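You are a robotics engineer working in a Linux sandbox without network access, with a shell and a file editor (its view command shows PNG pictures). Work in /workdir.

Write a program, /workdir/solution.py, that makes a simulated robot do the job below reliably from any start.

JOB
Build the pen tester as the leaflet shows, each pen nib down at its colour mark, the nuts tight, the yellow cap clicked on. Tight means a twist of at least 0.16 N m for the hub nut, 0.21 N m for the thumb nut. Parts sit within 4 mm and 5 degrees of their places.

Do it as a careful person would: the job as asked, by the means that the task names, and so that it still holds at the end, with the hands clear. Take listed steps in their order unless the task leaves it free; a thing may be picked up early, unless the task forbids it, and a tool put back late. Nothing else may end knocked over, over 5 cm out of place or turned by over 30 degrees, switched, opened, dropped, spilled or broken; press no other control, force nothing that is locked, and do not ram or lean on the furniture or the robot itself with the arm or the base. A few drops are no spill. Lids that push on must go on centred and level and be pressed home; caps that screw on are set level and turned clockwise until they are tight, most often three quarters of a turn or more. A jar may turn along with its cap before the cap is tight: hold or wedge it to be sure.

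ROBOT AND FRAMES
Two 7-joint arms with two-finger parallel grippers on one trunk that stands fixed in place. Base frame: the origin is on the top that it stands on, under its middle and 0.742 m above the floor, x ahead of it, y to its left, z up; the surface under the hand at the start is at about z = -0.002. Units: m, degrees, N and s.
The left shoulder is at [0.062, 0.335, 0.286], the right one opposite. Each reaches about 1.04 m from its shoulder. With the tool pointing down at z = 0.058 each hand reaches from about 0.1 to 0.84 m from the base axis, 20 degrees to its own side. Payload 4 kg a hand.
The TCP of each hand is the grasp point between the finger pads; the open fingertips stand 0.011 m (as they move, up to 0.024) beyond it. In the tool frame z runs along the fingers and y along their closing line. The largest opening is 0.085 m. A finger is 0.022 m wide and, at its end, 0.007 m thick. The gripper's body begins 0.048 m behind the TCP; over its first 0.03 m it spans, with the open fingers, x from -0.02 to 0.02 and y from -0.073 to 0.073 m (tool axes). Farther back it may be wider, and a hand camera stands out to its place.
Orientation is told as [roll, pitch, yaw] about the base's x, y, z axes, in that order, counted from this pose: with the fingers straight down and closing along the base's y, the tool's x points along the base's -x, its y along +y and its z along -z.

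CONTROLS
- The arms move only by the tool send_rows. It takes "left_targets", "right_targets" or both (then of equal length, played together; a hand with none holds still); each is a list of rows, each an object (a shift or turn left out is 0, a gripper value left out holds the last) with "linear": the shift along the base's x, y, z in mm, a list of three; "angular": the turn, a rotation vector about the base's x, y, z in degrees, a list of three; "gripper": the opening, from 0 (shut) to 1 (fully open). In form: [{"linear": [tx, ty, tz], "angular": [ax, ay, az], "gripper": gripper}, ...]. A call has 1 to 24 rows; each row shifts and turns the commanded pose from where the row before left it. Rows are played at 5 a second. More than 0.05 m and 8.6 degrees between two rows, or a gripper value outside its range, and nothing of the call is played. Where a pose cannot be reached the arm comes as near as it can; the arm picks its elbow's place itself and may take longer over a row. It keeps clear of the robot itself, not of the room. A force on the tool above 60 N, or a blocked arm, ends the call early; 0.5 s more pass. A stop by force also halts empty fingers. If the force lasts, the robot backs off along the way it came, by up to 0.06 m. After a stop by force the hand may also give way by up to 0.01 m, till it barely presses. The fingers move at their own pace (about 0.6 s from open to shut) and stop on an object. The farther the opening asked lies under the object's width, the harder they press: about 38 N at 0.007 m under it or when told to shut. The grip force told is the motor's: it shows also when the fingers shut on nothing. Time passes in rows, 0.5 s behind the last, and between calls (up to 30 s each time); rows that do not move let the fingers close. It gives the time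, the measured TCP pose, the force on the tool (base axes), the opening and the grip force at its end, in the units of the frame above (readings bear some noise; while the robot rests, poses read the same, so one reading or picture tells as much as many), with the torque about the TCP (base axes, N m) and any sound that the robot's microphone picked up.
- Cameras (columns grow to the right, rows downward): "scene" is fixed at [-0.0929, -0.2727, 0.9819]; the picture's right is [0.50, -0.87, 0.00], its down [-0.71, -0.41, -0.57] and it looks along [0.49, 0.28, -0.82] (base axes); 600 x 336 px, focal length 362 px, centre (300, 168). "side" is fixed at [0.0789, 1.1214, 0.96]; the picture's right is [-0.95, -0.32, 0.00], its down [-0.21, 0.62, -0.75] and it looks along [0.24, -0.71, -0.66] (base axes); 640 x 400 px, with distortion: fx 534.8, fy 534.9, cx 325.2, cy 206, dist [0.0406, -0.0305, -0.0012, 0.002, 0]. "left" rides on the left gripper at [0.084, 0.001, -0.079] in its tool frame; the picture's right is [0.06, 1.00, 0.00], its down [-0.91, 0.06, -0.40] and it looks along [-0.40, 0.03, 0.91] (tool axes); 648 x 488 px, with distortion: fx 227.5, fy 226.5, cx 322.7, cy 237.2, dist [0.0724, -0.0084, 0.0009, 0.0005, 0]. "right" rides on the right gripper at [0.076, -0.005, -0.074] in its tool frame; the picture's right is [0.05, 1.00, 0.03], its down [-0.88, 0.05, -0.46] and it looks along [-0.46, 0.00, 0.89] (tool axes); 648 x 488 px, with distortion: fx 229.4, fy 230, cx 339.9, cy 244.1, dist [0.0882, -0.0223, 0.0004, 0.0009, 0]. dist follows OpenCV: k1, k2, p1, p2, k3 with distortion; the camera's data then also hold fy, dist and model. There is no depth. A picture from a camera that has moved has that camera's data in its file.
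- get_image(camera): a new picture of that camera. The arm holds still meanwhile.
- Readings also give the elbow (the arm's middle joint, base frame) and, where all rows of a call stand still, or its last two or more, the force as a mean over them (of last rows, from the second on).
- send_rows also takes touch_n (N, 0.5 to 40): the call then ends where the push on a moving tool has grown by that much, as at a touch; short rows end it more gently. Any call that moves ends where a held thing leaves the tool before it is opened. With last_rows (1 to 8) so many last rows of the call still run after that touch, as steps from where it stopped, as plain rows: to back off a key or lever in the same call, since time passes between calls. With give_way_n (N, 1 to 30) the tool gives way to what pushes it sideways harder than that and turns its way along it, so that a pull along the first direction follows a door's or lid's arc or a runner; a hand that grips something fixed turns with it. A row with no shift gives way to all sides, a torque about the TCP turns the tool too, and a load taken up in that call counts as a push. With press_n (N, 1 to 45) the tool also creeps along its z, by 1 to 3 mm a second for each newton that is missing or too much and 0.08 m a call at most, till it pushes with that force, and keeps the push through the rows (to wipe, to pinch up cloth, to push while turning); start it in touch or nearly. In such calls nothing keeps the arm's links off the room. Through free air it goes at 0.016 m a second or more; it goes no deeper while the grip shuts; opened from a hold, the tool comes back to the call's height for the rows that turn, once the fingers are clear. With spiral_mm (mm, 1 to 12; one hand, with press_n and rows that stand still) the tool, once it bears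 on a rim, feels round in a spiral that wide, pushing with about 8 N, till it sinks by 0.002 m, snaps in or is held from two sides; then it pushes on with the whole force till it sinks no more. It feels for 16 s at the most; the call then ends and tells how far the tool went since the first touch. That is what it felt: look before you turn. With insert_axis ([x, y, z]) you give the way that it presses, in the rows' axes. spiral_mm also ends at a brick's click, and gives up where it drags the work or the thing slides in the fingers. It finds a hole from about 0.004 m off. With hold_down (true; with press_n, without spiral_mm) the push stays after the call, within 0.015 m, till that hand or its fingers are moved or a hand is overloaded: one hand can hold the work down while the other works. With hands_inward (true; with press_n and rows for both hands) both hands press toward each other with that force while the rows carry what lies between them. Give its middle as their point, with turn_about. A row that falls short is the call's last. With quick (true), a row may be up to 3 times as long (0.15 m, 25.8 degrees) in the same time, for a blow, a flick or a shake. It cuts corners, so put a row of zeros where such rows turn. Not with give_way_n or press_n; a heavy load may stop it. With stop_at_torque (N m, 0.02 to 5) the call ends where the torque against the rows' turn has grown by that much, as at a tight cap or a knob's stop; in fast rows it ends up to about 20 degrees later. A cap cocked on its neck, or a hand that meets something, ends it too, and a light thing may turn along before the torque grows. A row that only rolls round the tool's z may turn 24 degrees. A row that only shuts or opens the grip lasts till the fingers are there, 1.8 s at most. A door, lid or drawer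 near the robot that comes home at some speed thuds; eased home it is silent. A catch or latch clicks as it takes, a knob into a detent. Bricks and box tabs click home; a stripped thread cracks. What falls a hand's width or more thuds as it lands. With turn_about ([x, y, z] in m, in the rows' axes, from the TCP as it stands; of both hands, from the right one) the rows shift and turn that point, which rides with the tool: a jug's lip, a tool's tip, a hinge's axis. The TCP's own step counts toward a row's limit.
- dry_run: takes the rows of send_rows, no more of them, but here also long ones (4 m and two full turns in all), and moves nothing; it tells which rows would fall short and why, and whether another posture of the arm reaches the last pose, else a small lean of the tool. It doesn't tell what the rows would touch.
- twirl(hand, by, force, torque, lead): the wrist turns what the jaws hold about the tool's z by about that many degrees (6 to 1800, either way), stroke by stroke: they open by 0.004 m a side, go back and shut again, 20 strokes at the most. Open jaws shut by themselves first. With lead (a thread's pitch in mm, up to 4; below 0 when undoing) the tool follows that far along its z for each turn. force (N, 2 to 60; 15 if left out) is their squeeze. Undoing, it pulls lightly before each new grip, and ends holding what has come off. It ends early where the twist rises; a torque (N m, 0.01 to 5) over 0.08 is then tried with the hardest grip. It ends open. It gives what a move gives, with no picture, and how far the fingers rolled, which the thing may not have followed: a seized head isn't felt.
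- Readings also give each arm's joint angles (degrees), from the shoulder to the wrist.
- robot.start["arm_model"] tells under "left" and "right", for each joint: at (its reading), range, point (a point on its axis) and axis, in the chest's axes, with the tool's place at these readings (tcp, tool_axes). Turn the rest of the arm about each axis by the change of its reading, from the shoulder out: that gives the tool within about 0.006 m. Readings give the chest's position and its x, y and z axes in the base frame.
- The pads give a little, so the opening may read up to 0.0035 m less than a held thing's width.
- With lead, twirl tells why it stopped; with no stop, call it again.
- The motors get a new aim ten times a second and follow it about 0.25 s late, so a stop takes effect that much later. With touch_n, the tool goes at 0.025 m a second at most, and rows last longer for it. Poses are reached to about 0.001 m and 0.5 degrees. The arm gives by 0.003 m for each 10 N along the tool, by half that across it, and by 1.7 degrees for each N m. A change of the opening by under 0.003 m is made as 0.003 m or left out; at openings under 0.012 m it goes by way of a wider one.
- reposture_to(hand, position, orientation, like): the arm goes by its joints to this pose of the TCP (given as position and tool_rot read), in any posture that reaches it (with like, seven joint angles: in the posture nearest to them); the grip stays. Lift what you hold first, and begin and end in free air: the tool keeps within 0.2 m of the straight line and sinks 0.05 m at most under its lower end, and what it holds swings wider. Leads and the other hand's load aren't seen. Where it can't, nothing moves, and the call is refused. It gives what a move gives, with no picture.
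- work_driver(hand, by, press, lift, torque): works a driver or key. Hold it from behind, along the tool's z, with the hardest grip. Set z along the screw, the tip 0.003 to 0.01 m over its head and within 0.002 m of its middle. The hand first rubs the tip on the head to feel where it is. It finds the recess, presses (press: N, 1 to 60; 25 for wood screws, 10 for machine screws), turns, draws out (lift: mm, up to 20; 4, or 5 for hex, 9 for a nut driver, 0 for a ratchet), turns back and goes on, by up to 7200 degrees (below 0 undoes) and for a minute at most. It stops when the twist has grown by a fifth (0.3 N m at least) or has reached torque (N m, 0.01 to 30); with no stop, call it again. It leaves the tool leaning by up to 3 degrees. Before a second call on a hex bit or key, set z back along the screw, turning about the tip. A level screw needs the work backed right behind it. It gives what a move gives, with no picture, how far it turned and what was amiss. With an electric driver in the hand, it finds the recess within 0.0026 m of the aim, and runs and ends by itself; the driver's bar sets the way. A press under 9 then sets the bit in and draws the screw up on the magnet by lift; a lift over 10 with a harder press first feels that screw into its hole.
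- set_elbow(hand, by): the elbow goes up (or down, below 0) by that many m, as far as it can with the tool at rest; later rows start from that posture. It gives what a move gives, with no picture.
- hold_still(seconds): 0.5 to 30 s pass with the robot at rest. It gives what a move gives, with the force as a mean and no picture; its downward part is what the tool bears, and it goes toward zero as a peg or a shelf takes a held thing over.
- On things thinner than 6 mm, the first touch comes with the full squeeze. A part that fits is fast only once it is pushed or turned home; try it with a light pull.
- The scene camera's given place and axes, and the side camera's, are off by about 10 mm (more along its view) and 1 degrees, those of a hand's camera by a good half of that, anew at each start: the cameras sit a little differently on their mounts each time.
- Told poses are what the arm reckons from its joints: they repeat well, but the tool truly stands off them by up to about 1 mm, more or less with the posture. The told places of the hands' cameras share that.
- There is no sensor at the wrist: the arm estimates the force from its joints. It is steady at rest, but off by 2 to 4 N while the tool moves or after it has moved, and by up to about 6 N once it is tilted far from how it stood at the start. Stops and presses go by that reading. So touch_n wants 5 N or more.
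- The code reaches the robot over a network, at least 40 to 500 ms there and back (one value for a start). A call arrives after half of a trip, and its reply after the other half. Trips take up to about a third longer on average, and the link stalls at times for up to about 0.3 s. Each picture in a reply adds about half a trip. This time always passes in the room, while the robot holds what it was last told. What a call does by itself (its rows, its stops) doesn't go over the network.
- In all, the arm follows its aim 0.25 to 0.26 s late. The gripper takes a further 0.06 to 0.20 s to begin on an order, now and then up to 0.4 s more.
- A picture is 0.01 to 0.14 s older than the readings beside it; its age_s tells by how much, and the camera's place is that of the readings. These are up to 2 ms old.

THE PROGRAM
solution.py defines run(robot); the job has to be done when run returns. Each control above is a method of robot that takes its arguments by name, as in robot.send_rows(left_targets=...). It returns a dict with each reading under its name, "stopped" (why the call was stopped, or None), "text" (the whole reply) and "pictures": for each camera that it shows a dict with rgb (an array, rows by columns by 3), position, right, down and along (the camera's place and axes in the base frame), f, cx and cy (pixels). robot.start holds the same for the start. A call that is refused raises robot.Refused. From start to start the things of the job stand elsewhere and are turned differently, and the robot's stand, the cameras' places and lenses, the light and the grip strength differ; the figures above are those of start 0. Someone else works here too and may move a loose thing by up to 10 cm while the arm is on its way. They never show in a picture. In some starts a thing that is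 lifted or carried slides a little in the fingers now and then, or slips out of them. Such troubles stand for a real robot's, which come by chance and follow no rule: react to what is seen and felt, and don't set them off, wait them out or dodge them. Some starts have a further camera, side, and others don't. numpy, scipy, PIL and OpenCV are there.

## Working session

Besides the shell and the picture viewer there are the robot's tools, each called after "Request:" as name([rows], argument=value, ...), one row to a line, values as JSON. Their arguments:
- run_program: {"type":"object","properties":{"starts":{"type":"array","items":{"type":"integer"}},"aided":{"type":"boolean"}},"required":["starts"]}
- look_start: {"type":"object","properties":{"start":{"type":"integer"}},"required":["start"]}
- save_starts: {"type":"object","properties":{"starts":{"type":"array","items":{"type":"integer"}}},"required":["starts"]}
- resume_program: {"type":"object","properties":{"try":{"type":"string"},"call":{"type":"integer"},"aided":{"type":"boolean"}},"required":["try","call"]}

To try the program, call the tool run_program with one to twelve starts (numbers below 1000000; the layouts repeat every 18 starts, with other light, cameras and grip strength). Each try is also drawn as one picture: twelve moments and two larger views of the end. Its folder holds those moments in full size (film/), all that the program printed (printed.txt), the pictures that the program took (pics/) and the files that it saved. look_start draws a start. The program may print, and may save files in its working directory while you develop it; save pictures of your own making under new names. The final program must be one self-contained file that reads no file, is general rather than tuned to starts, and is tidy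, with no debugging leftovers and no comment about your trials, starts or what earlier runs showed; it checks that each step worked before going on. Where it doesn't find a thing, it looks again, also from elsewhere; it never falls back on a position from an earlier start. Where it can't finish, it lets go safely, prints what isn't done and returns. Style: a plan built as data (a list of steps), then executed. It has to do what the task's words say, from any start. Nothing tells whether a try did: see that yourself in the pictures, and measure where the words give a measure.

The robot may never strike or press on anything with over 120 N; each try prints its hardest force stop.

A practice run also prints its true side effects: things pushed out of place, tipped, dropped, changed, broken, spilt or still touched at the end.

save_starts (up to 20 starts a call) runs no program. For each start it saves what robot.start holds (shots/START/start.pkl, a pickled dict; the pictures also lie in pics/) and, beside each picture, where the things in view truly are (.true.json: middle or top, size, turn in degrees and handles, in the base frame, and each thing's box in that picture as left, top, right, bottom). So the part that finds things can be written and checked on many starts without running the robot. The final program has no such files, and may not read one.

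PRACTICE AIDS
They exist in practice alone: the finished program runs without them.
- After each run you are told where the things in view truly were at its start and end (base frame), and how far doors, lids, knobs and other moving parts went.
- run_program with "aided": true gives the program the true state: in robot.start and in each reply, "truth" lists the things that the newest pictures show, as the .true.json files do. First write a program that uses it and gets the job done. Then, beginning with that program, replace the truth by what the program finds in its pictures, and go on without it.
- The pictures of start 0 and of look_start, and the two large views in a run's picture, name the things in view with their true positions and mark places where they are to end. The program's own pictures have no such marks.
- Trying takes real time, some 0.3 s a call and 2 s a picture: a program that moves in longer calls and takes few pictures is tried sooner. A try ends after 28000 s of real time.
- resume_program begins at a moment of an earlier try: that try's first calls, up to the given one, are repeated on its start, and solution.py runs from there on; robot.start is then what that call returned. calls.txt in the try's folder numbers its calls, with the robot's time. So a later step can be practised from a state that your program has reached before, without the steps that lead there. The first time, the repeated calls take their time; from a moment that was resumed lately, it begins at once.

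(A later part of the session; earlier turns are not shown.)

View /workdir/view/a.png

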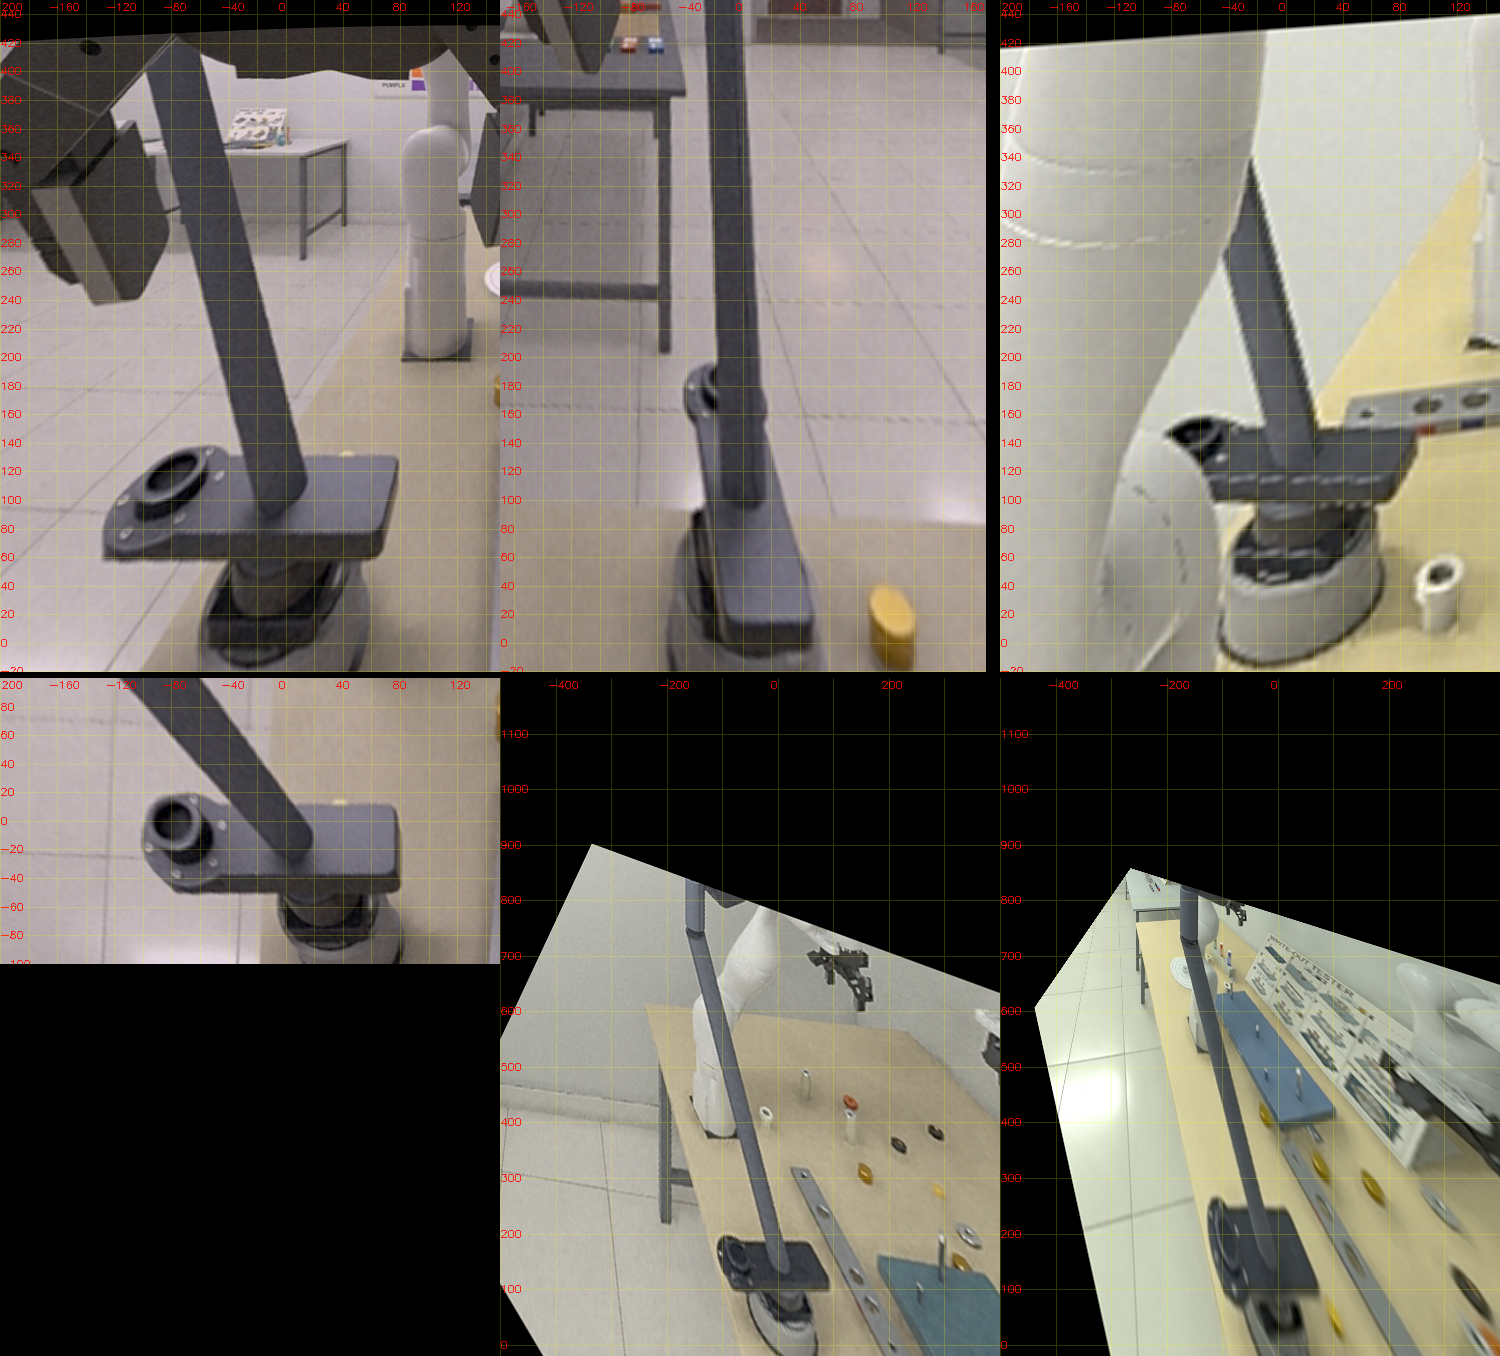

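View /workdir/view/b.png

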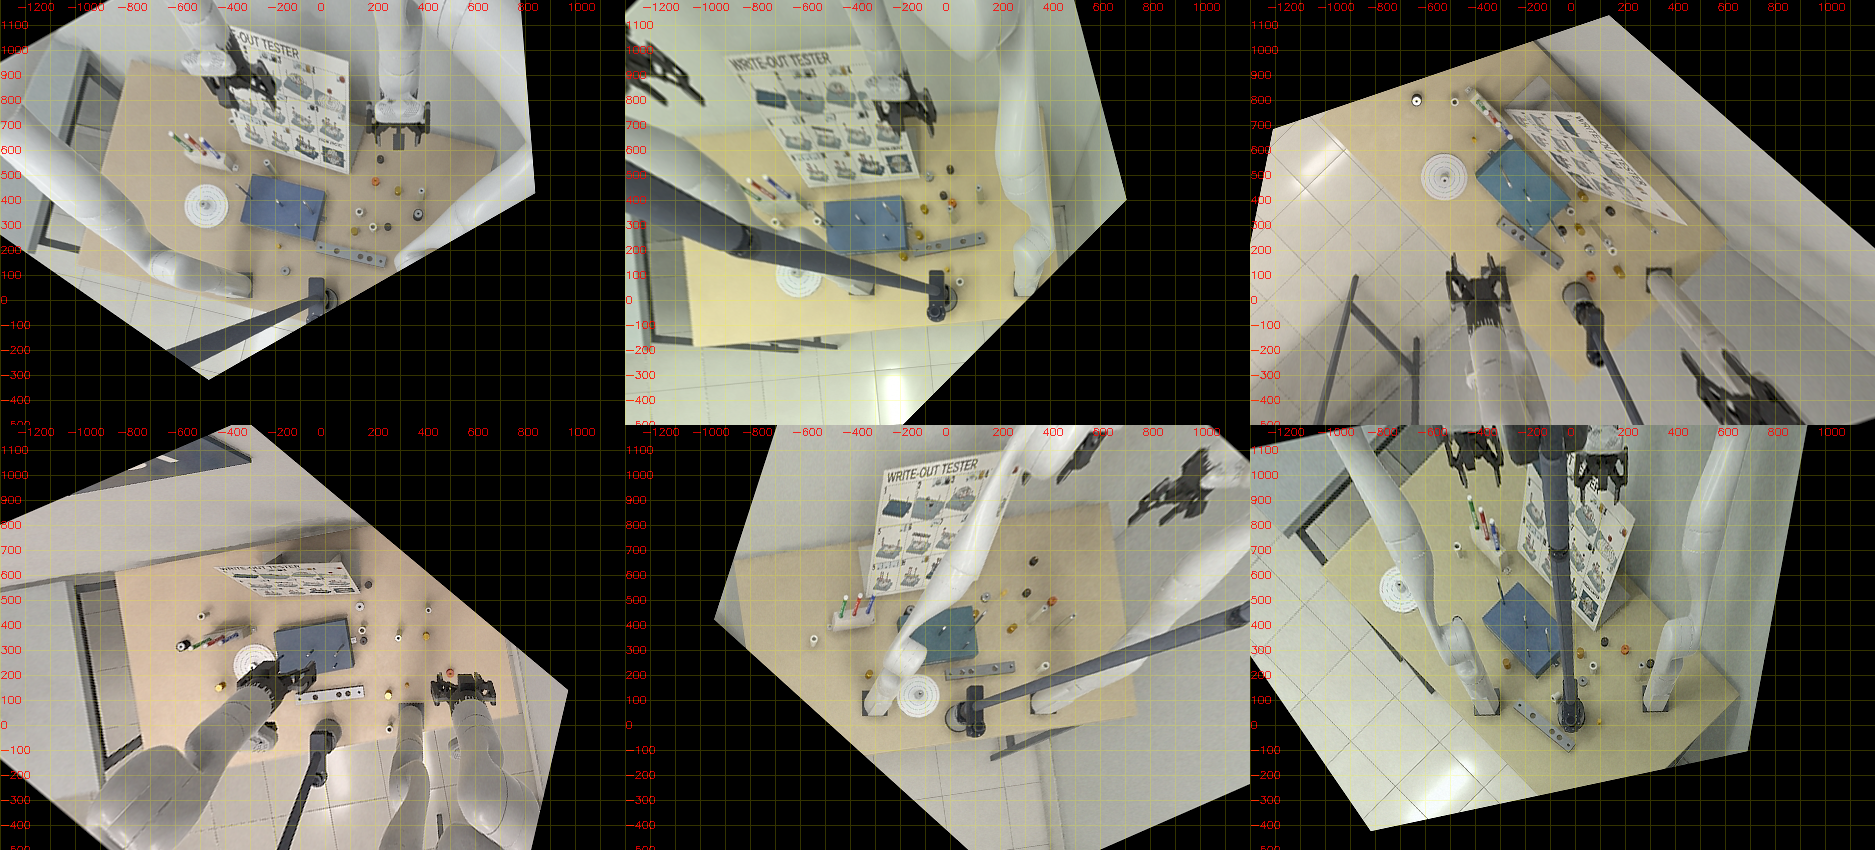

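```bash
cd /workdir; ls; wc -l src/*; cat src/00_head.py src/10_geometry.py
```

```text
exp
lib.py
mont.py
pics
runs
shots
solution.py
src
start0
tr.py
tri0.py
view
   27 src/00_head.py
  154 src/10_geometry.py
  221 src/20_vision.py
  170 src/30_arm.py
   41 src/dev.py
  613 total
"""Build the write-out pen tester with a two-armed robot."""
import functools
import itertools
import math
from collections import namedtuple

import cv2
import numpy as np
from scipy.optimize import least_squares
from scipy.spatial.transform import Rotation

UP = np.array([0.0, 0.0, 1.0])

# The robot (m, degrees).
SIDE = {"left": 1.0, "right": -1.0}
SHOULDER = {hand: np.array([0.06, 0.33 * side, 0.2856]) for hand, side in SIDE.items()}
UPPER_ARM, FOREARM, WRIST_TO_TCP, KNUCKLE = 0.4208, 0.3143, 0.3095, 0.0571
JOINT_LOW = np.array([-165, -120, -90, 22, -88, -112, -168])
JOINT_HIGH = np.array([165, 120, 90, 143, 88, 114, 168])
FULL_OPENING = 0.085


TOOL_DOWN = np.diag([-1.0, 1.0, -1.0])
TRAVEL_GAP = 0.025


TONES = np.array([[1 / 3, 1, 0.5], [1 / 3, -1, 0.5], [1 / 3, 0, -1]], np.float32)
# ---------------------------------------------------------------------------
# Geometry. A pose is [x, y, z, yaw, tilt]: the TCP's place, the hand's turn
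# about the vertical and its lean about the closing line (camera up if > 0).
# ---------------------------------------------------------------------------

def unit(v):
    return v / np.maximum(np.linalg.norm(v, axis=-1, keepdims=True), 1e-12)


def wrap(degrees):
    return (degrees + 180.0) % 360.0 - 180.0


def heading(degrees):
    a = np.radians(degrees)
    return np.stack([np.cos(a), np.sin(a), np.zeros_like(a)], -1)


def bearing(v):
    return np.degrees(np.arctan2(v[..., 1], v[..., 0]))


def turned(yaw, tilt=0.0):
    return Rotation.from_euler("ZY", [yaw, tilt], degrees=True).as_matrix()


def tool_axes(poses):
    ahead, tilt = heading(poses[..., 3]), np.radians(poses[..., 4:5])
    return np.stack([np.sin(tilt) * UP - np.cos(tilt) * ahead, heading(poses[..., 3] + 90),
                     -np.cos(tilt) * UP - np.sin(tilt) * ahead], -1)


def pose_for(point, in_tool, yaw, tilt=0.0):
    """The pose(s) that bring a point of the tool frame to a point of the room."""
    yaw, tilt = np.broadcast_arrays(np.asarray(yaw, float), np.asarray(tilt, float))
    poses = np.stack([0 * yaw, 0 * yaw, 0 * yaw, yaw, tilt], -1)
    poses[..., :3] = point - np.einsum("...ij,...j->...i", tool_axes(poses), in_tool)
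    return poses


def shifted(poses, by):
    poses = np.array(poses, float)
    poses[..., :3] += by
    return poses


def backed(poses, by):
    """The pose(s) drawn back along the fingers."""
    return shifted(poses, -by * tool_axes(poses)[..., 2])


def tip_depth(opening):
    """How far the fingertips stand beyond the TCP at this opening."""
    return 0.0245 - KNUCKLE + math.sqrt(KNUCKLE ** 2 - (opening / 2 - 0.0055) ** 2)


def posture(hand, poses):
    """Elbow-up joint angles, elbow and wrist places, and degrees left to the joints' ends."""
    axes = tool_axes(poses)
    wrist = poses[..., :3] - WRIST_TO_TCP * axes[..., 2]
    reach = wrist - SHOULDER[hand]
    cosine = ((reach ** 2).sum(-1) - UPPER_ARM ** 2 - FOREARM ** 2) / (2 * UPPER_ARM * FOREARM)
    q4 = np.arccos(np.clip(cosine, -1, 1))
    q2 = (np.arctan2(np.hypot(reach[..., 0], reach[..., 1]), reach[..., 2])
          - np.arctan2(FOREARM * np.sin(q4), UPPER_ARM + FOREARM * np.cos(q4)))
    out, across = heading(bearing(reach)), heading(bearing(reach) + 90)
    elbow = SHOULDER[hand] + UPPER_ARM * (np.sin(q2)[..., None] * out + np.cos(q2)[..., None] * UP)
    along = unit(wrist - elbow)
    m = np.stack([np.cross(across, along), across, along], -2) @ axes
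    flip = np.where(m[..., 0, 2] < 0, -1.0, 1.0)
    q5 = SIDE[hand] * np.arctan2(flip * m[..., 1, 2], flip * m[..., 0, 2])
    q6 = flip * np.arccos(np.clip(m[..., 2, 2], -1, 1))
    q7 = SIDE[hand] * np.arctan2(-flip * m[..., 2, 1], flip * m[..., 2, 0])
    q1 = -SIDE[hand] * np.radians(bearing(reach))
    q = np.degrees(np.stack([q1, q2, 0 * q2, q4, q5, q6, q7], -1))
    return q, elbow, wrist, np.minimum(q - JOINT_LOW, JOINT_HIGH - q).min(-1)


def hand_balls(opening):
    """Balls [x, y, z, radius] in the tool frame that fill the gripper, its camera and the wrist."""
    inner, tip = opening / 2, tip_depth(opening)
    half = [(x, inner + 0.0035, tip - 0.0035, 0.0037) for x in (-0.008, -0.003, 0.003, 0.008)]
    half += [(x, inner + 0.0063, tip - back, 0.0066)
             for x in (-0.0055, 0.0055) for back in (0.011, 0.020, 0.029, 0.038)]
    for x in (-0.006, 0.006):
        half += [(x, inner + 0.021, tip - 0.050, 0.011), (1.7 * x, inner + 0.004, tip - 0.052, 0.010)]
    half += [(0, inner / 2 + 0.040, tip - 0.072, 0.015), (0, 0.056, tip - 0.093, 0.016),
             (0, 0.018, -0.069, 0.021), (-0.044, 0.008, -0.097, 0.017), (0.060, 0.028, -0.152, 0.023)]
    middle = [(0, 0, -back, 0.042) for back in (0.12, 0.16, 0.20, 0.25)]
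    middle += [(0, 0, -0.305, 0.056), (0.081, 0, -0.099, 0.026), (0.055, 0, -0.116, 0.012)]
    return np.array(half + [(x, -y, z, r) for x, y, z, r in half] + middle)


def arm_balls(hand, poses, balls):
    """Centres (pose, ball, 3) and radii of the tool's balls and of the arm's links."""
    poses = np.atleast_2d(poses)
    _, elbow, wrist, _ = posture(hand, poses)
    share = np.linspace(0, 0.8, 5)[:, None]
    centres = [poses[:, None, :3] + balls[:, :3] @ tool_axes(poses).transpose(0, 2, 1)]
    centres += [elbow[:, None] + share * (end - elbow)[:, None] for end in (wrist, SHOULDER[hand])]
    return np.concatenate(centres, 1), np.concatenate([balls[:, 3], np.full(10, 0.058)])


class Solid:
    """A box whose upright edges are rounded by `radius`; with no width it is a cylinder."""

    def __init__(self, centre, half, radius=0.0, axes=None):
        self.centre, self.half, self.radius = np.array(centre, float), np.array(half, float), radius
        self.axes = np.eye(3) if axes is None else axes

    @classmethod
    def rod(cls, a, b, radius):
        a, b = np.array(a, float), np.array(b, float)
        axes = turned(bearing(b - a), math.degrees(math.acos(np.clip(unit(b - a)[2], -1, 1))))
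        return cls((a + b) / 2, (0, 0, np.linalg.norm(b - a) / 2), radius, axes)

    def distance(self, points):
        q = np.abs((points - self.centre) @ self.axes) - self.half
        side = (np.hypot(np.maximum(q[..., 0], 0), np.maximum(q[..., 1], 0))
                + np.minimum(np.maximum(q[..., 0], q[..., 1]), 0) - self.radius)
        return (np.hypot(np.maximum(side, 0), np.maximum(q[..., 2], 0))
                + np.minimum(np.maximum(side, q[..., 2]), 0))

    def corners(self, margin=0.0):
        round_about = heading(np.arange(11.25, 360, 22.5))
        ring = np.sign(round_about) * self.half + round_about * (self.radius + margin)
        lift = UP * (self.half[2] + margin)
        return self.centre + np.concatenate([ring - lift, ring + lift]) @ self.axes.T


def clearance(centres, radii, solids, far=0.08):
    """The least gap between each row of balls and the solids, `far` at the most."""
    gap = np.full(centres.shape[:-2], far)
    flat = centres.reshape(-1, *centres.shape[-2:])
    middle = flat.mean(0)
    spread = np.linalg.norm(flat - middle, axis=-1).max(0) + radii
    for solid in solids:
        near = solid.distance(middle) - spread < far
        if near.any():
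            gap = np.minimum(gap, (solid.distance(centres[..., near, :]) - radii[near]).min(-1))
    return gap


def stand_solids():
    """The robot's own fixed parts: the mast and the two arms' feet."""
    solids = [Solid.rod((0, 0, -0.01), (0, 0, 0.05), 0.054), Solid.rod((0, 0, 0.05), (0, 0, 0.09), 0.046),
              Solid((-0.02, 0, 0.103), (0.087, 0.025, 0.019), 0.006),
              Solid.rod((0, 0, 0.1), (-0.15, 0, 0.73), 0.02), Solid.rod((-0.13, 0, 0.73), (-0.13, 0, 1.1), 0.09)]
    for x, y, z in SHOULDER.values():
        solids += [Solid.rod((x, y, 0), (x, y, z + 0.05), 0.052), Solid((x, y, 0), (0.053, 0.053, 0.004)),
                   Solid((x - 0.04, y, 0.06), (0.025, 0.03, 0.06))]
    return solids
```

```bash
cd /workdir; cat src/20_vision.py
```

```text
# ---------------------------------------------------------------------------
# Pictures
# ---------------------------------------------------------------------------

def sample(image, pixels):
    """Interpolated values of an image at an array of [column, row] places."""
    flat = pixels.reshape(-1, 2).astype(np.float32)
    padded = np.concatenate([flat, np.zeros((1024 - len(flat) % 1024, 2), np.float32)]).reshape(-1, 1024, 2)
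    values = cv2.remap(image, padded, None, cv2.INTER_LINEAR, borderMode=cv2.BORDER_REPLICATE)
    return values.reshape(-1, *image.shape[2:])[:len(flat)].reshape(pixels.shape[:-1] + image.shape[2:])


class View:
    """A hand camera's picture, with the places of the camera and the tool when it was taken."""

    def __init__(self, picture, arm):
        self.rgb, self.hand, self.fix = picture["rgb"], arm.hand, arm.camera_fix
        self.tcp, self.tool, self.opening = arm.position, arm.axes, arm.opening
        self.focal = np.array([picture["f"], picture.get("fy", picture["f"])], float)
        self.centre = np.array([picture["cx"], picture["cy"]], float)
        self.dist = np.array(picture.get("dist", np.zeros(5)), float)
        self.told_eye = np.array(picture["position"], float)
        told = np.column_stack([picture["right"], picture["down"], picture["along"]])
        self.told_axes = Rotation.from_matrix(told).as_matrix()
        self.blockers = []
        self.table_tone = None

    def place(self, fix):
        """The camera's place and axes with a mounting error (shift, turn) taken out."""
        return self.told_eye + self.told_axes @ fix[:3], self.told_axes @ cv2.Rodrigues(fix[3:])[0]

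    @property
    def eye(self):
        return self.place(self.fix)[0]

    def smooth(self):
        return cv2.GaussianBlur(self.rgb.astype(np.float32), (0, 0), 0.7)

    def features(self):
        """Rays (camera axes) and descriptors of small spots that can be recognised elsewhere."""
        sift = cv2.SIFT_create(900, contrastThreshold=0.015, enable_precise_upscale=True)
        spots, codes = sift.detectAndCompute(cv2.cvtColor(self.rgb, cv2.COLOR_RGB2GRAY), None)
        small = [i for i, spot in enumerate(spots) if spot.size < 8]
        if len(small) < 2:
            return None
        return self.rays(np.array([spots[i].pt for i in small])), codes[small]

    def rays(self, pixels):
        matrix = np.array([[self.focal[0], 0, self.centre[0]], [0, self.focal[1], self.centre[1]], [0, 0, 1]])
        flat = cv2.undistortPointsIter(pixels.reshape(-1, 1, 2), matrix, self.dist, None, None, (3, 30, 1e-9))
        return unit(np.column_stack([flat[:, 0], np.ones(len(flat))]))

    def project(self, points):
        eye, axes = self.place(self.fix)
        local = (points - eye) @ axes
        depth = np.maximum(local[..., 2], 1e-3)
        x, y = np.clip(local[..., 0] / depth, -3, 3), np.clip(local[..., 1] / depth, -3, 3)
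        r = np.minimum(x * x + y * y, 2.5)
        k1, k2, p1, p2, k3 = self.dist
        grow = 1 + r * (k1 + r * (k2 + r * k3))
        return self.centre + self.focal * np.stack([x * grow + 2 * p1 * x * y + p2 * (r + 2 * x * x),
                                                    y * grow + p1 * (r + 2 * y * y) + 2 * p2 * x * y], -1)

    def shows(self, points, pixels=None):
        """Which points lie inside the picture and not behind the gripper."""
        pixels = self.project(points) if pixels is None else pixels
        rows, columns = self.rgb.shape[:2]
        seen = ((pixels[..., 0] > 3) & (pixels[..., 0] < columns - 4)
                & (pixels[..., 1] > 3) & (pixels[..., 1] < rows - 4))
        eye, way = (self.eye - self.tcp) @ self.tool, (points - self.eye) @ self.tool
        for face in (-0.012, 0.012):
            share = (face - eye[0]) / np.minimum(way[..., 0], -1e-6)
            out = np.abs(eye[1] + share * way[..., 1]) - self.opening / 2
            up = tip_depth(self.opening) - eye[2] - share * way[..., 2]
            finger = (up > -0.002) & (out > -0.0015) & ((out < 0.015) | (up > 0.032))
            seen &= ~((share < 1.05) & (finger | (up > 0.06) | ((up > 0.04) & (out > 0.035 - up))))
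        return seen

    def tones(self, points):
        """Brightness, redness and yellowness (all logarithmic) where the points show."""
        return np.log(sample(self.smooth, self.project(points)) + 8) @ TONES

    def across(self, points, tangents):
        """Pixels of points on edges, and the directions across those edges in the picture."""
        pixels = self.project(points)
        along = unit(self.project(points + 1e-4 * tangents) - pixels)
        return pixels, along[..., ::-1] * [1, -1]

    def edge_score(self, points, tangents):
        """How well outlines (..., point, 3) lie on edges of the picture, from about 0 to 1."""
        pixels, normal = self.across(points, tangents)
        over, along = (np.linalg.norm(sample(self.smooth, pixels + way) - sample(self.smooth, pixels - way), axis=-1)
                       for way in (0.75 * normal, 0.75 * normal[..., ::-1] * [1, -1]))
        seen = self.shows(points, pixels)
        score = seen * (over - along) / (over + along + 15)
        return score.sum(-1) / np.maximum(seen.sum(-1), 0.6 * seen.shape[-1])

    def find_edges(self, points, tangents, reach):
        """The best edge within `reach` pixels across each point: pixels, normals and weights."""
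        pixels, normal = self.across(points, tangents)
        steps = np.arange(-reach - 1, reach + 1.01, 0.5)
        profile = sample(self.smooth, pixels[:, None] + steps[:, None] * normal[:, None])
        slope = np.linalg.norm(profile[:, 2:] - profile[:, :-2], axis=-1)
        before, here, after = slope[:, :-2], slope[:, 1:-1], slope[:, 2:]
        peaks = here * (here >= before) * (here > after)
        best = np.arange(len(points)), np.argmax(np.sqrt(peaks) * np.exp(-0.5 * (steps[2:-2] / reach) ** 2), 1)
        bend = np.minimum(before - 2 * here + after, -1e-6)[best]
        offset = steps[2:-2][best[1]] + np.clip(0.25 * (before - after)[best] / bend, -0.5, 0.5)
        weight = peaks[best] ** 2 / (peaks[best] ** 2 + 100) * self.shows(points, pixels)
        return pixels + offset[:, None] * normal, normal, weight


def circle(centre, radius, axes=None, count=48):
    """Points and tangents of a circle, level unless axes are given."""
    axes = np.eye(3) if axes is None else axes
    angles = np.linspace(0, 360, count, endpoint=False)
    return centre + radius * heading(angles) @ axes.T, heading(angles + 90) @ axes.T


def segment(a, b, count=24):
    return a + np.linspace(0.04, 0.96, count)[:, None] * (b - a), np.tile(unit(b - a), (count, 1))


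def joined(outlines):
    return tuple(np.concatenate(arrays) for arrays in zip(*outlines))


def rectangle(centre, axes, length, width):
    corners = centre + np.array([[1, 1, 0], [-1, 1, 0], [-1, -1, 0], [1, -1, 0]]) * [length / 2, width / 2, 0] @ axes.T
    return joined(segment(a, b, count) for a, b, count in zip(corners, np.roll(corners, -1, 0), (48, 24, 48, 24)))


def hidden(eye, points, solids):
    """Which points the solids hide from the eye(s)."""
    way = eye - points
    trail = points + np.linspace(0.03, 0.75, 25).reshape(-1, *[1] * way.ndim) ** 1.5 * way
    covered = np.zeros(way.shape[:-1], bool)
    for solid in solids:
        covered |= solid.distance(trail).min(0) < 0
    return covered


def fit_outline(views, outline, guess, spread, reaches=(4, 2, 1.5), solids=()):
    """Fit outline(parameters, eye) -> (points, tangents) to the pictures' edges.

    `spread` tells how far each parameter may be from its guess. Returns the parameters and the
    share of the visible outline that lies on edges.
    """
    guess, spread = np.array(guess, float), np.array(spread, float)
    clear = [~hidden(view.eye, outline(guess, view.eye)[0], solids) for view in views]
    x, unity = np.zeros(len(guess)), np.eye(len(guess))
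    for reach in reaches:
        edges = [view.find_edges(*outline(guess + x * spread, view.eye), reach) for view in views]
        weight = np.concatenate([edge[2] * free for edge, free in zip(edges, clear)])

        def misses(at):
            return np.concatenate([((view.project(outline(guess + at * spread, view.eye)[0]) - pixels) * normal).sum(1)
                                   for view, (pixels, normal, _) in zip(views, edges)])

        miss = misses(x)
        slopes = np.column_stack([(misses(x + 0.01 * e) - miss) / 0.01 for e in unity])
        step = np.zeros(len(x))
        for soft in np.geomspace(reach, 0.4, 6):
            trust = weight / (1 + ((miss + slopes @ step) / soft) ** 2)
            step = -np.linalg.solve(slopes.T * trust @ slopes + unity, slopes.T @ (trust * miss) + x)
        x += step
    seen = sum((view.shows(outline(guess + x * spread, view.eye)[0]) & free).sum() for view, free in zip(views, clear))
    return guess + x * spread, (weight * (np.abs(misses(x)) < 0.8)).sum() / max(seen, 0.4 * len(clear[0]))


def match_spots(views):
    """Spots that two views share: the two views' numbers and the ray in each camera's axes."""
    found = []
    for (i, a), (j, b) in itertools.combinations(enumerate(views), 2):
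        if a.features is None or b.features is None or np.linalg.norm(a.told_eye - b.told_eye) < 0.04:
            continue
        pairs = [(m.queryIdx, m.trainIdx) for m, rival in cv2.BFMatcher().knnMatch(a.features[1], b.features[1], 2)
                 if m.distance < 0.75 * rival.distance]
        first, second = np.array(pairs, int).reshape(-1, 2).T
        ray_a, ray_b = a.features[0][first], b.features[0][second]
        spots, gap, angle = meet(a.told_eye, ray_a @ a.told_axes.T, b.told_eye, ray_b @ b.told_axes.T)
        good = ((np.abs(gap) < 0.03) & (angle > 0.12) & (np.abs(spots[:, 2] - 0.13) < 0.2)
                & a.shows(spots) & b.shows(spots))
        found.append((np.full(good.sum(), i), np.full(good.sum(), j), ray_a[good], ray_b[good]))
    return joined(found)


def meet(eye_a, ray_a, eye_b, ray_b):
    """Where pairs of rays pass nearest, the gap between them there, and the sine of their angle."""
    normal = np.cross(ray_a, ray_b)
    angle = np.maximum(np.linalg.norm(normal, axis=-1), 1e-6)
    apart = eye_b - eye_a
    far = (np.cross(apart, ray_b) * normal).sum(-1) / angle ** 2
    return eye_a + far[:, None] * ray_a, (apart * normal).sum(-1) / angle, angle


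def calibrate(views):
    """Find both cameras' mounting errors from shared spots. Returns the spots' places."""
    first, second, ray_a, ray_b = match_spots(views)
    slots = {hand: slice(6 * n, 6 * n + 6) for n, hand in enumerate(SIDE)}

    def sights(x):
        eyes, axes = map(np.array, zip(*(view.place(x[slots[view.hand]]) for view in views)))
        return (eyes[first], np.einsum("nij,nj->ni", axes[first], ray_a),
                eyes[second], np.einsum("nij,nj->ni", axes[second], ray_b))

    def misses(x, soft):
        gap = meet(*sights(x))[1] / soft
        return np.concatenate([np.sign(gap) * np.sqrt(np.log1p(gap * gap)) * soft / 0.001, x / 0.008])

    x = np.zeros(12)
    for soft in (0.01, 0.003, 0.001):
        x = least_squares(misses, x, args=(soft,), x_scale=1e-3, ftol=1e-4).x
    for view in views:
        view.fix[:] = x[slots[view.hand]]
    spots, gap, angle = meet(*sights(x))
    return spots[(np.abs(gap) < 0.0012) & (angle > 0.2)]
```

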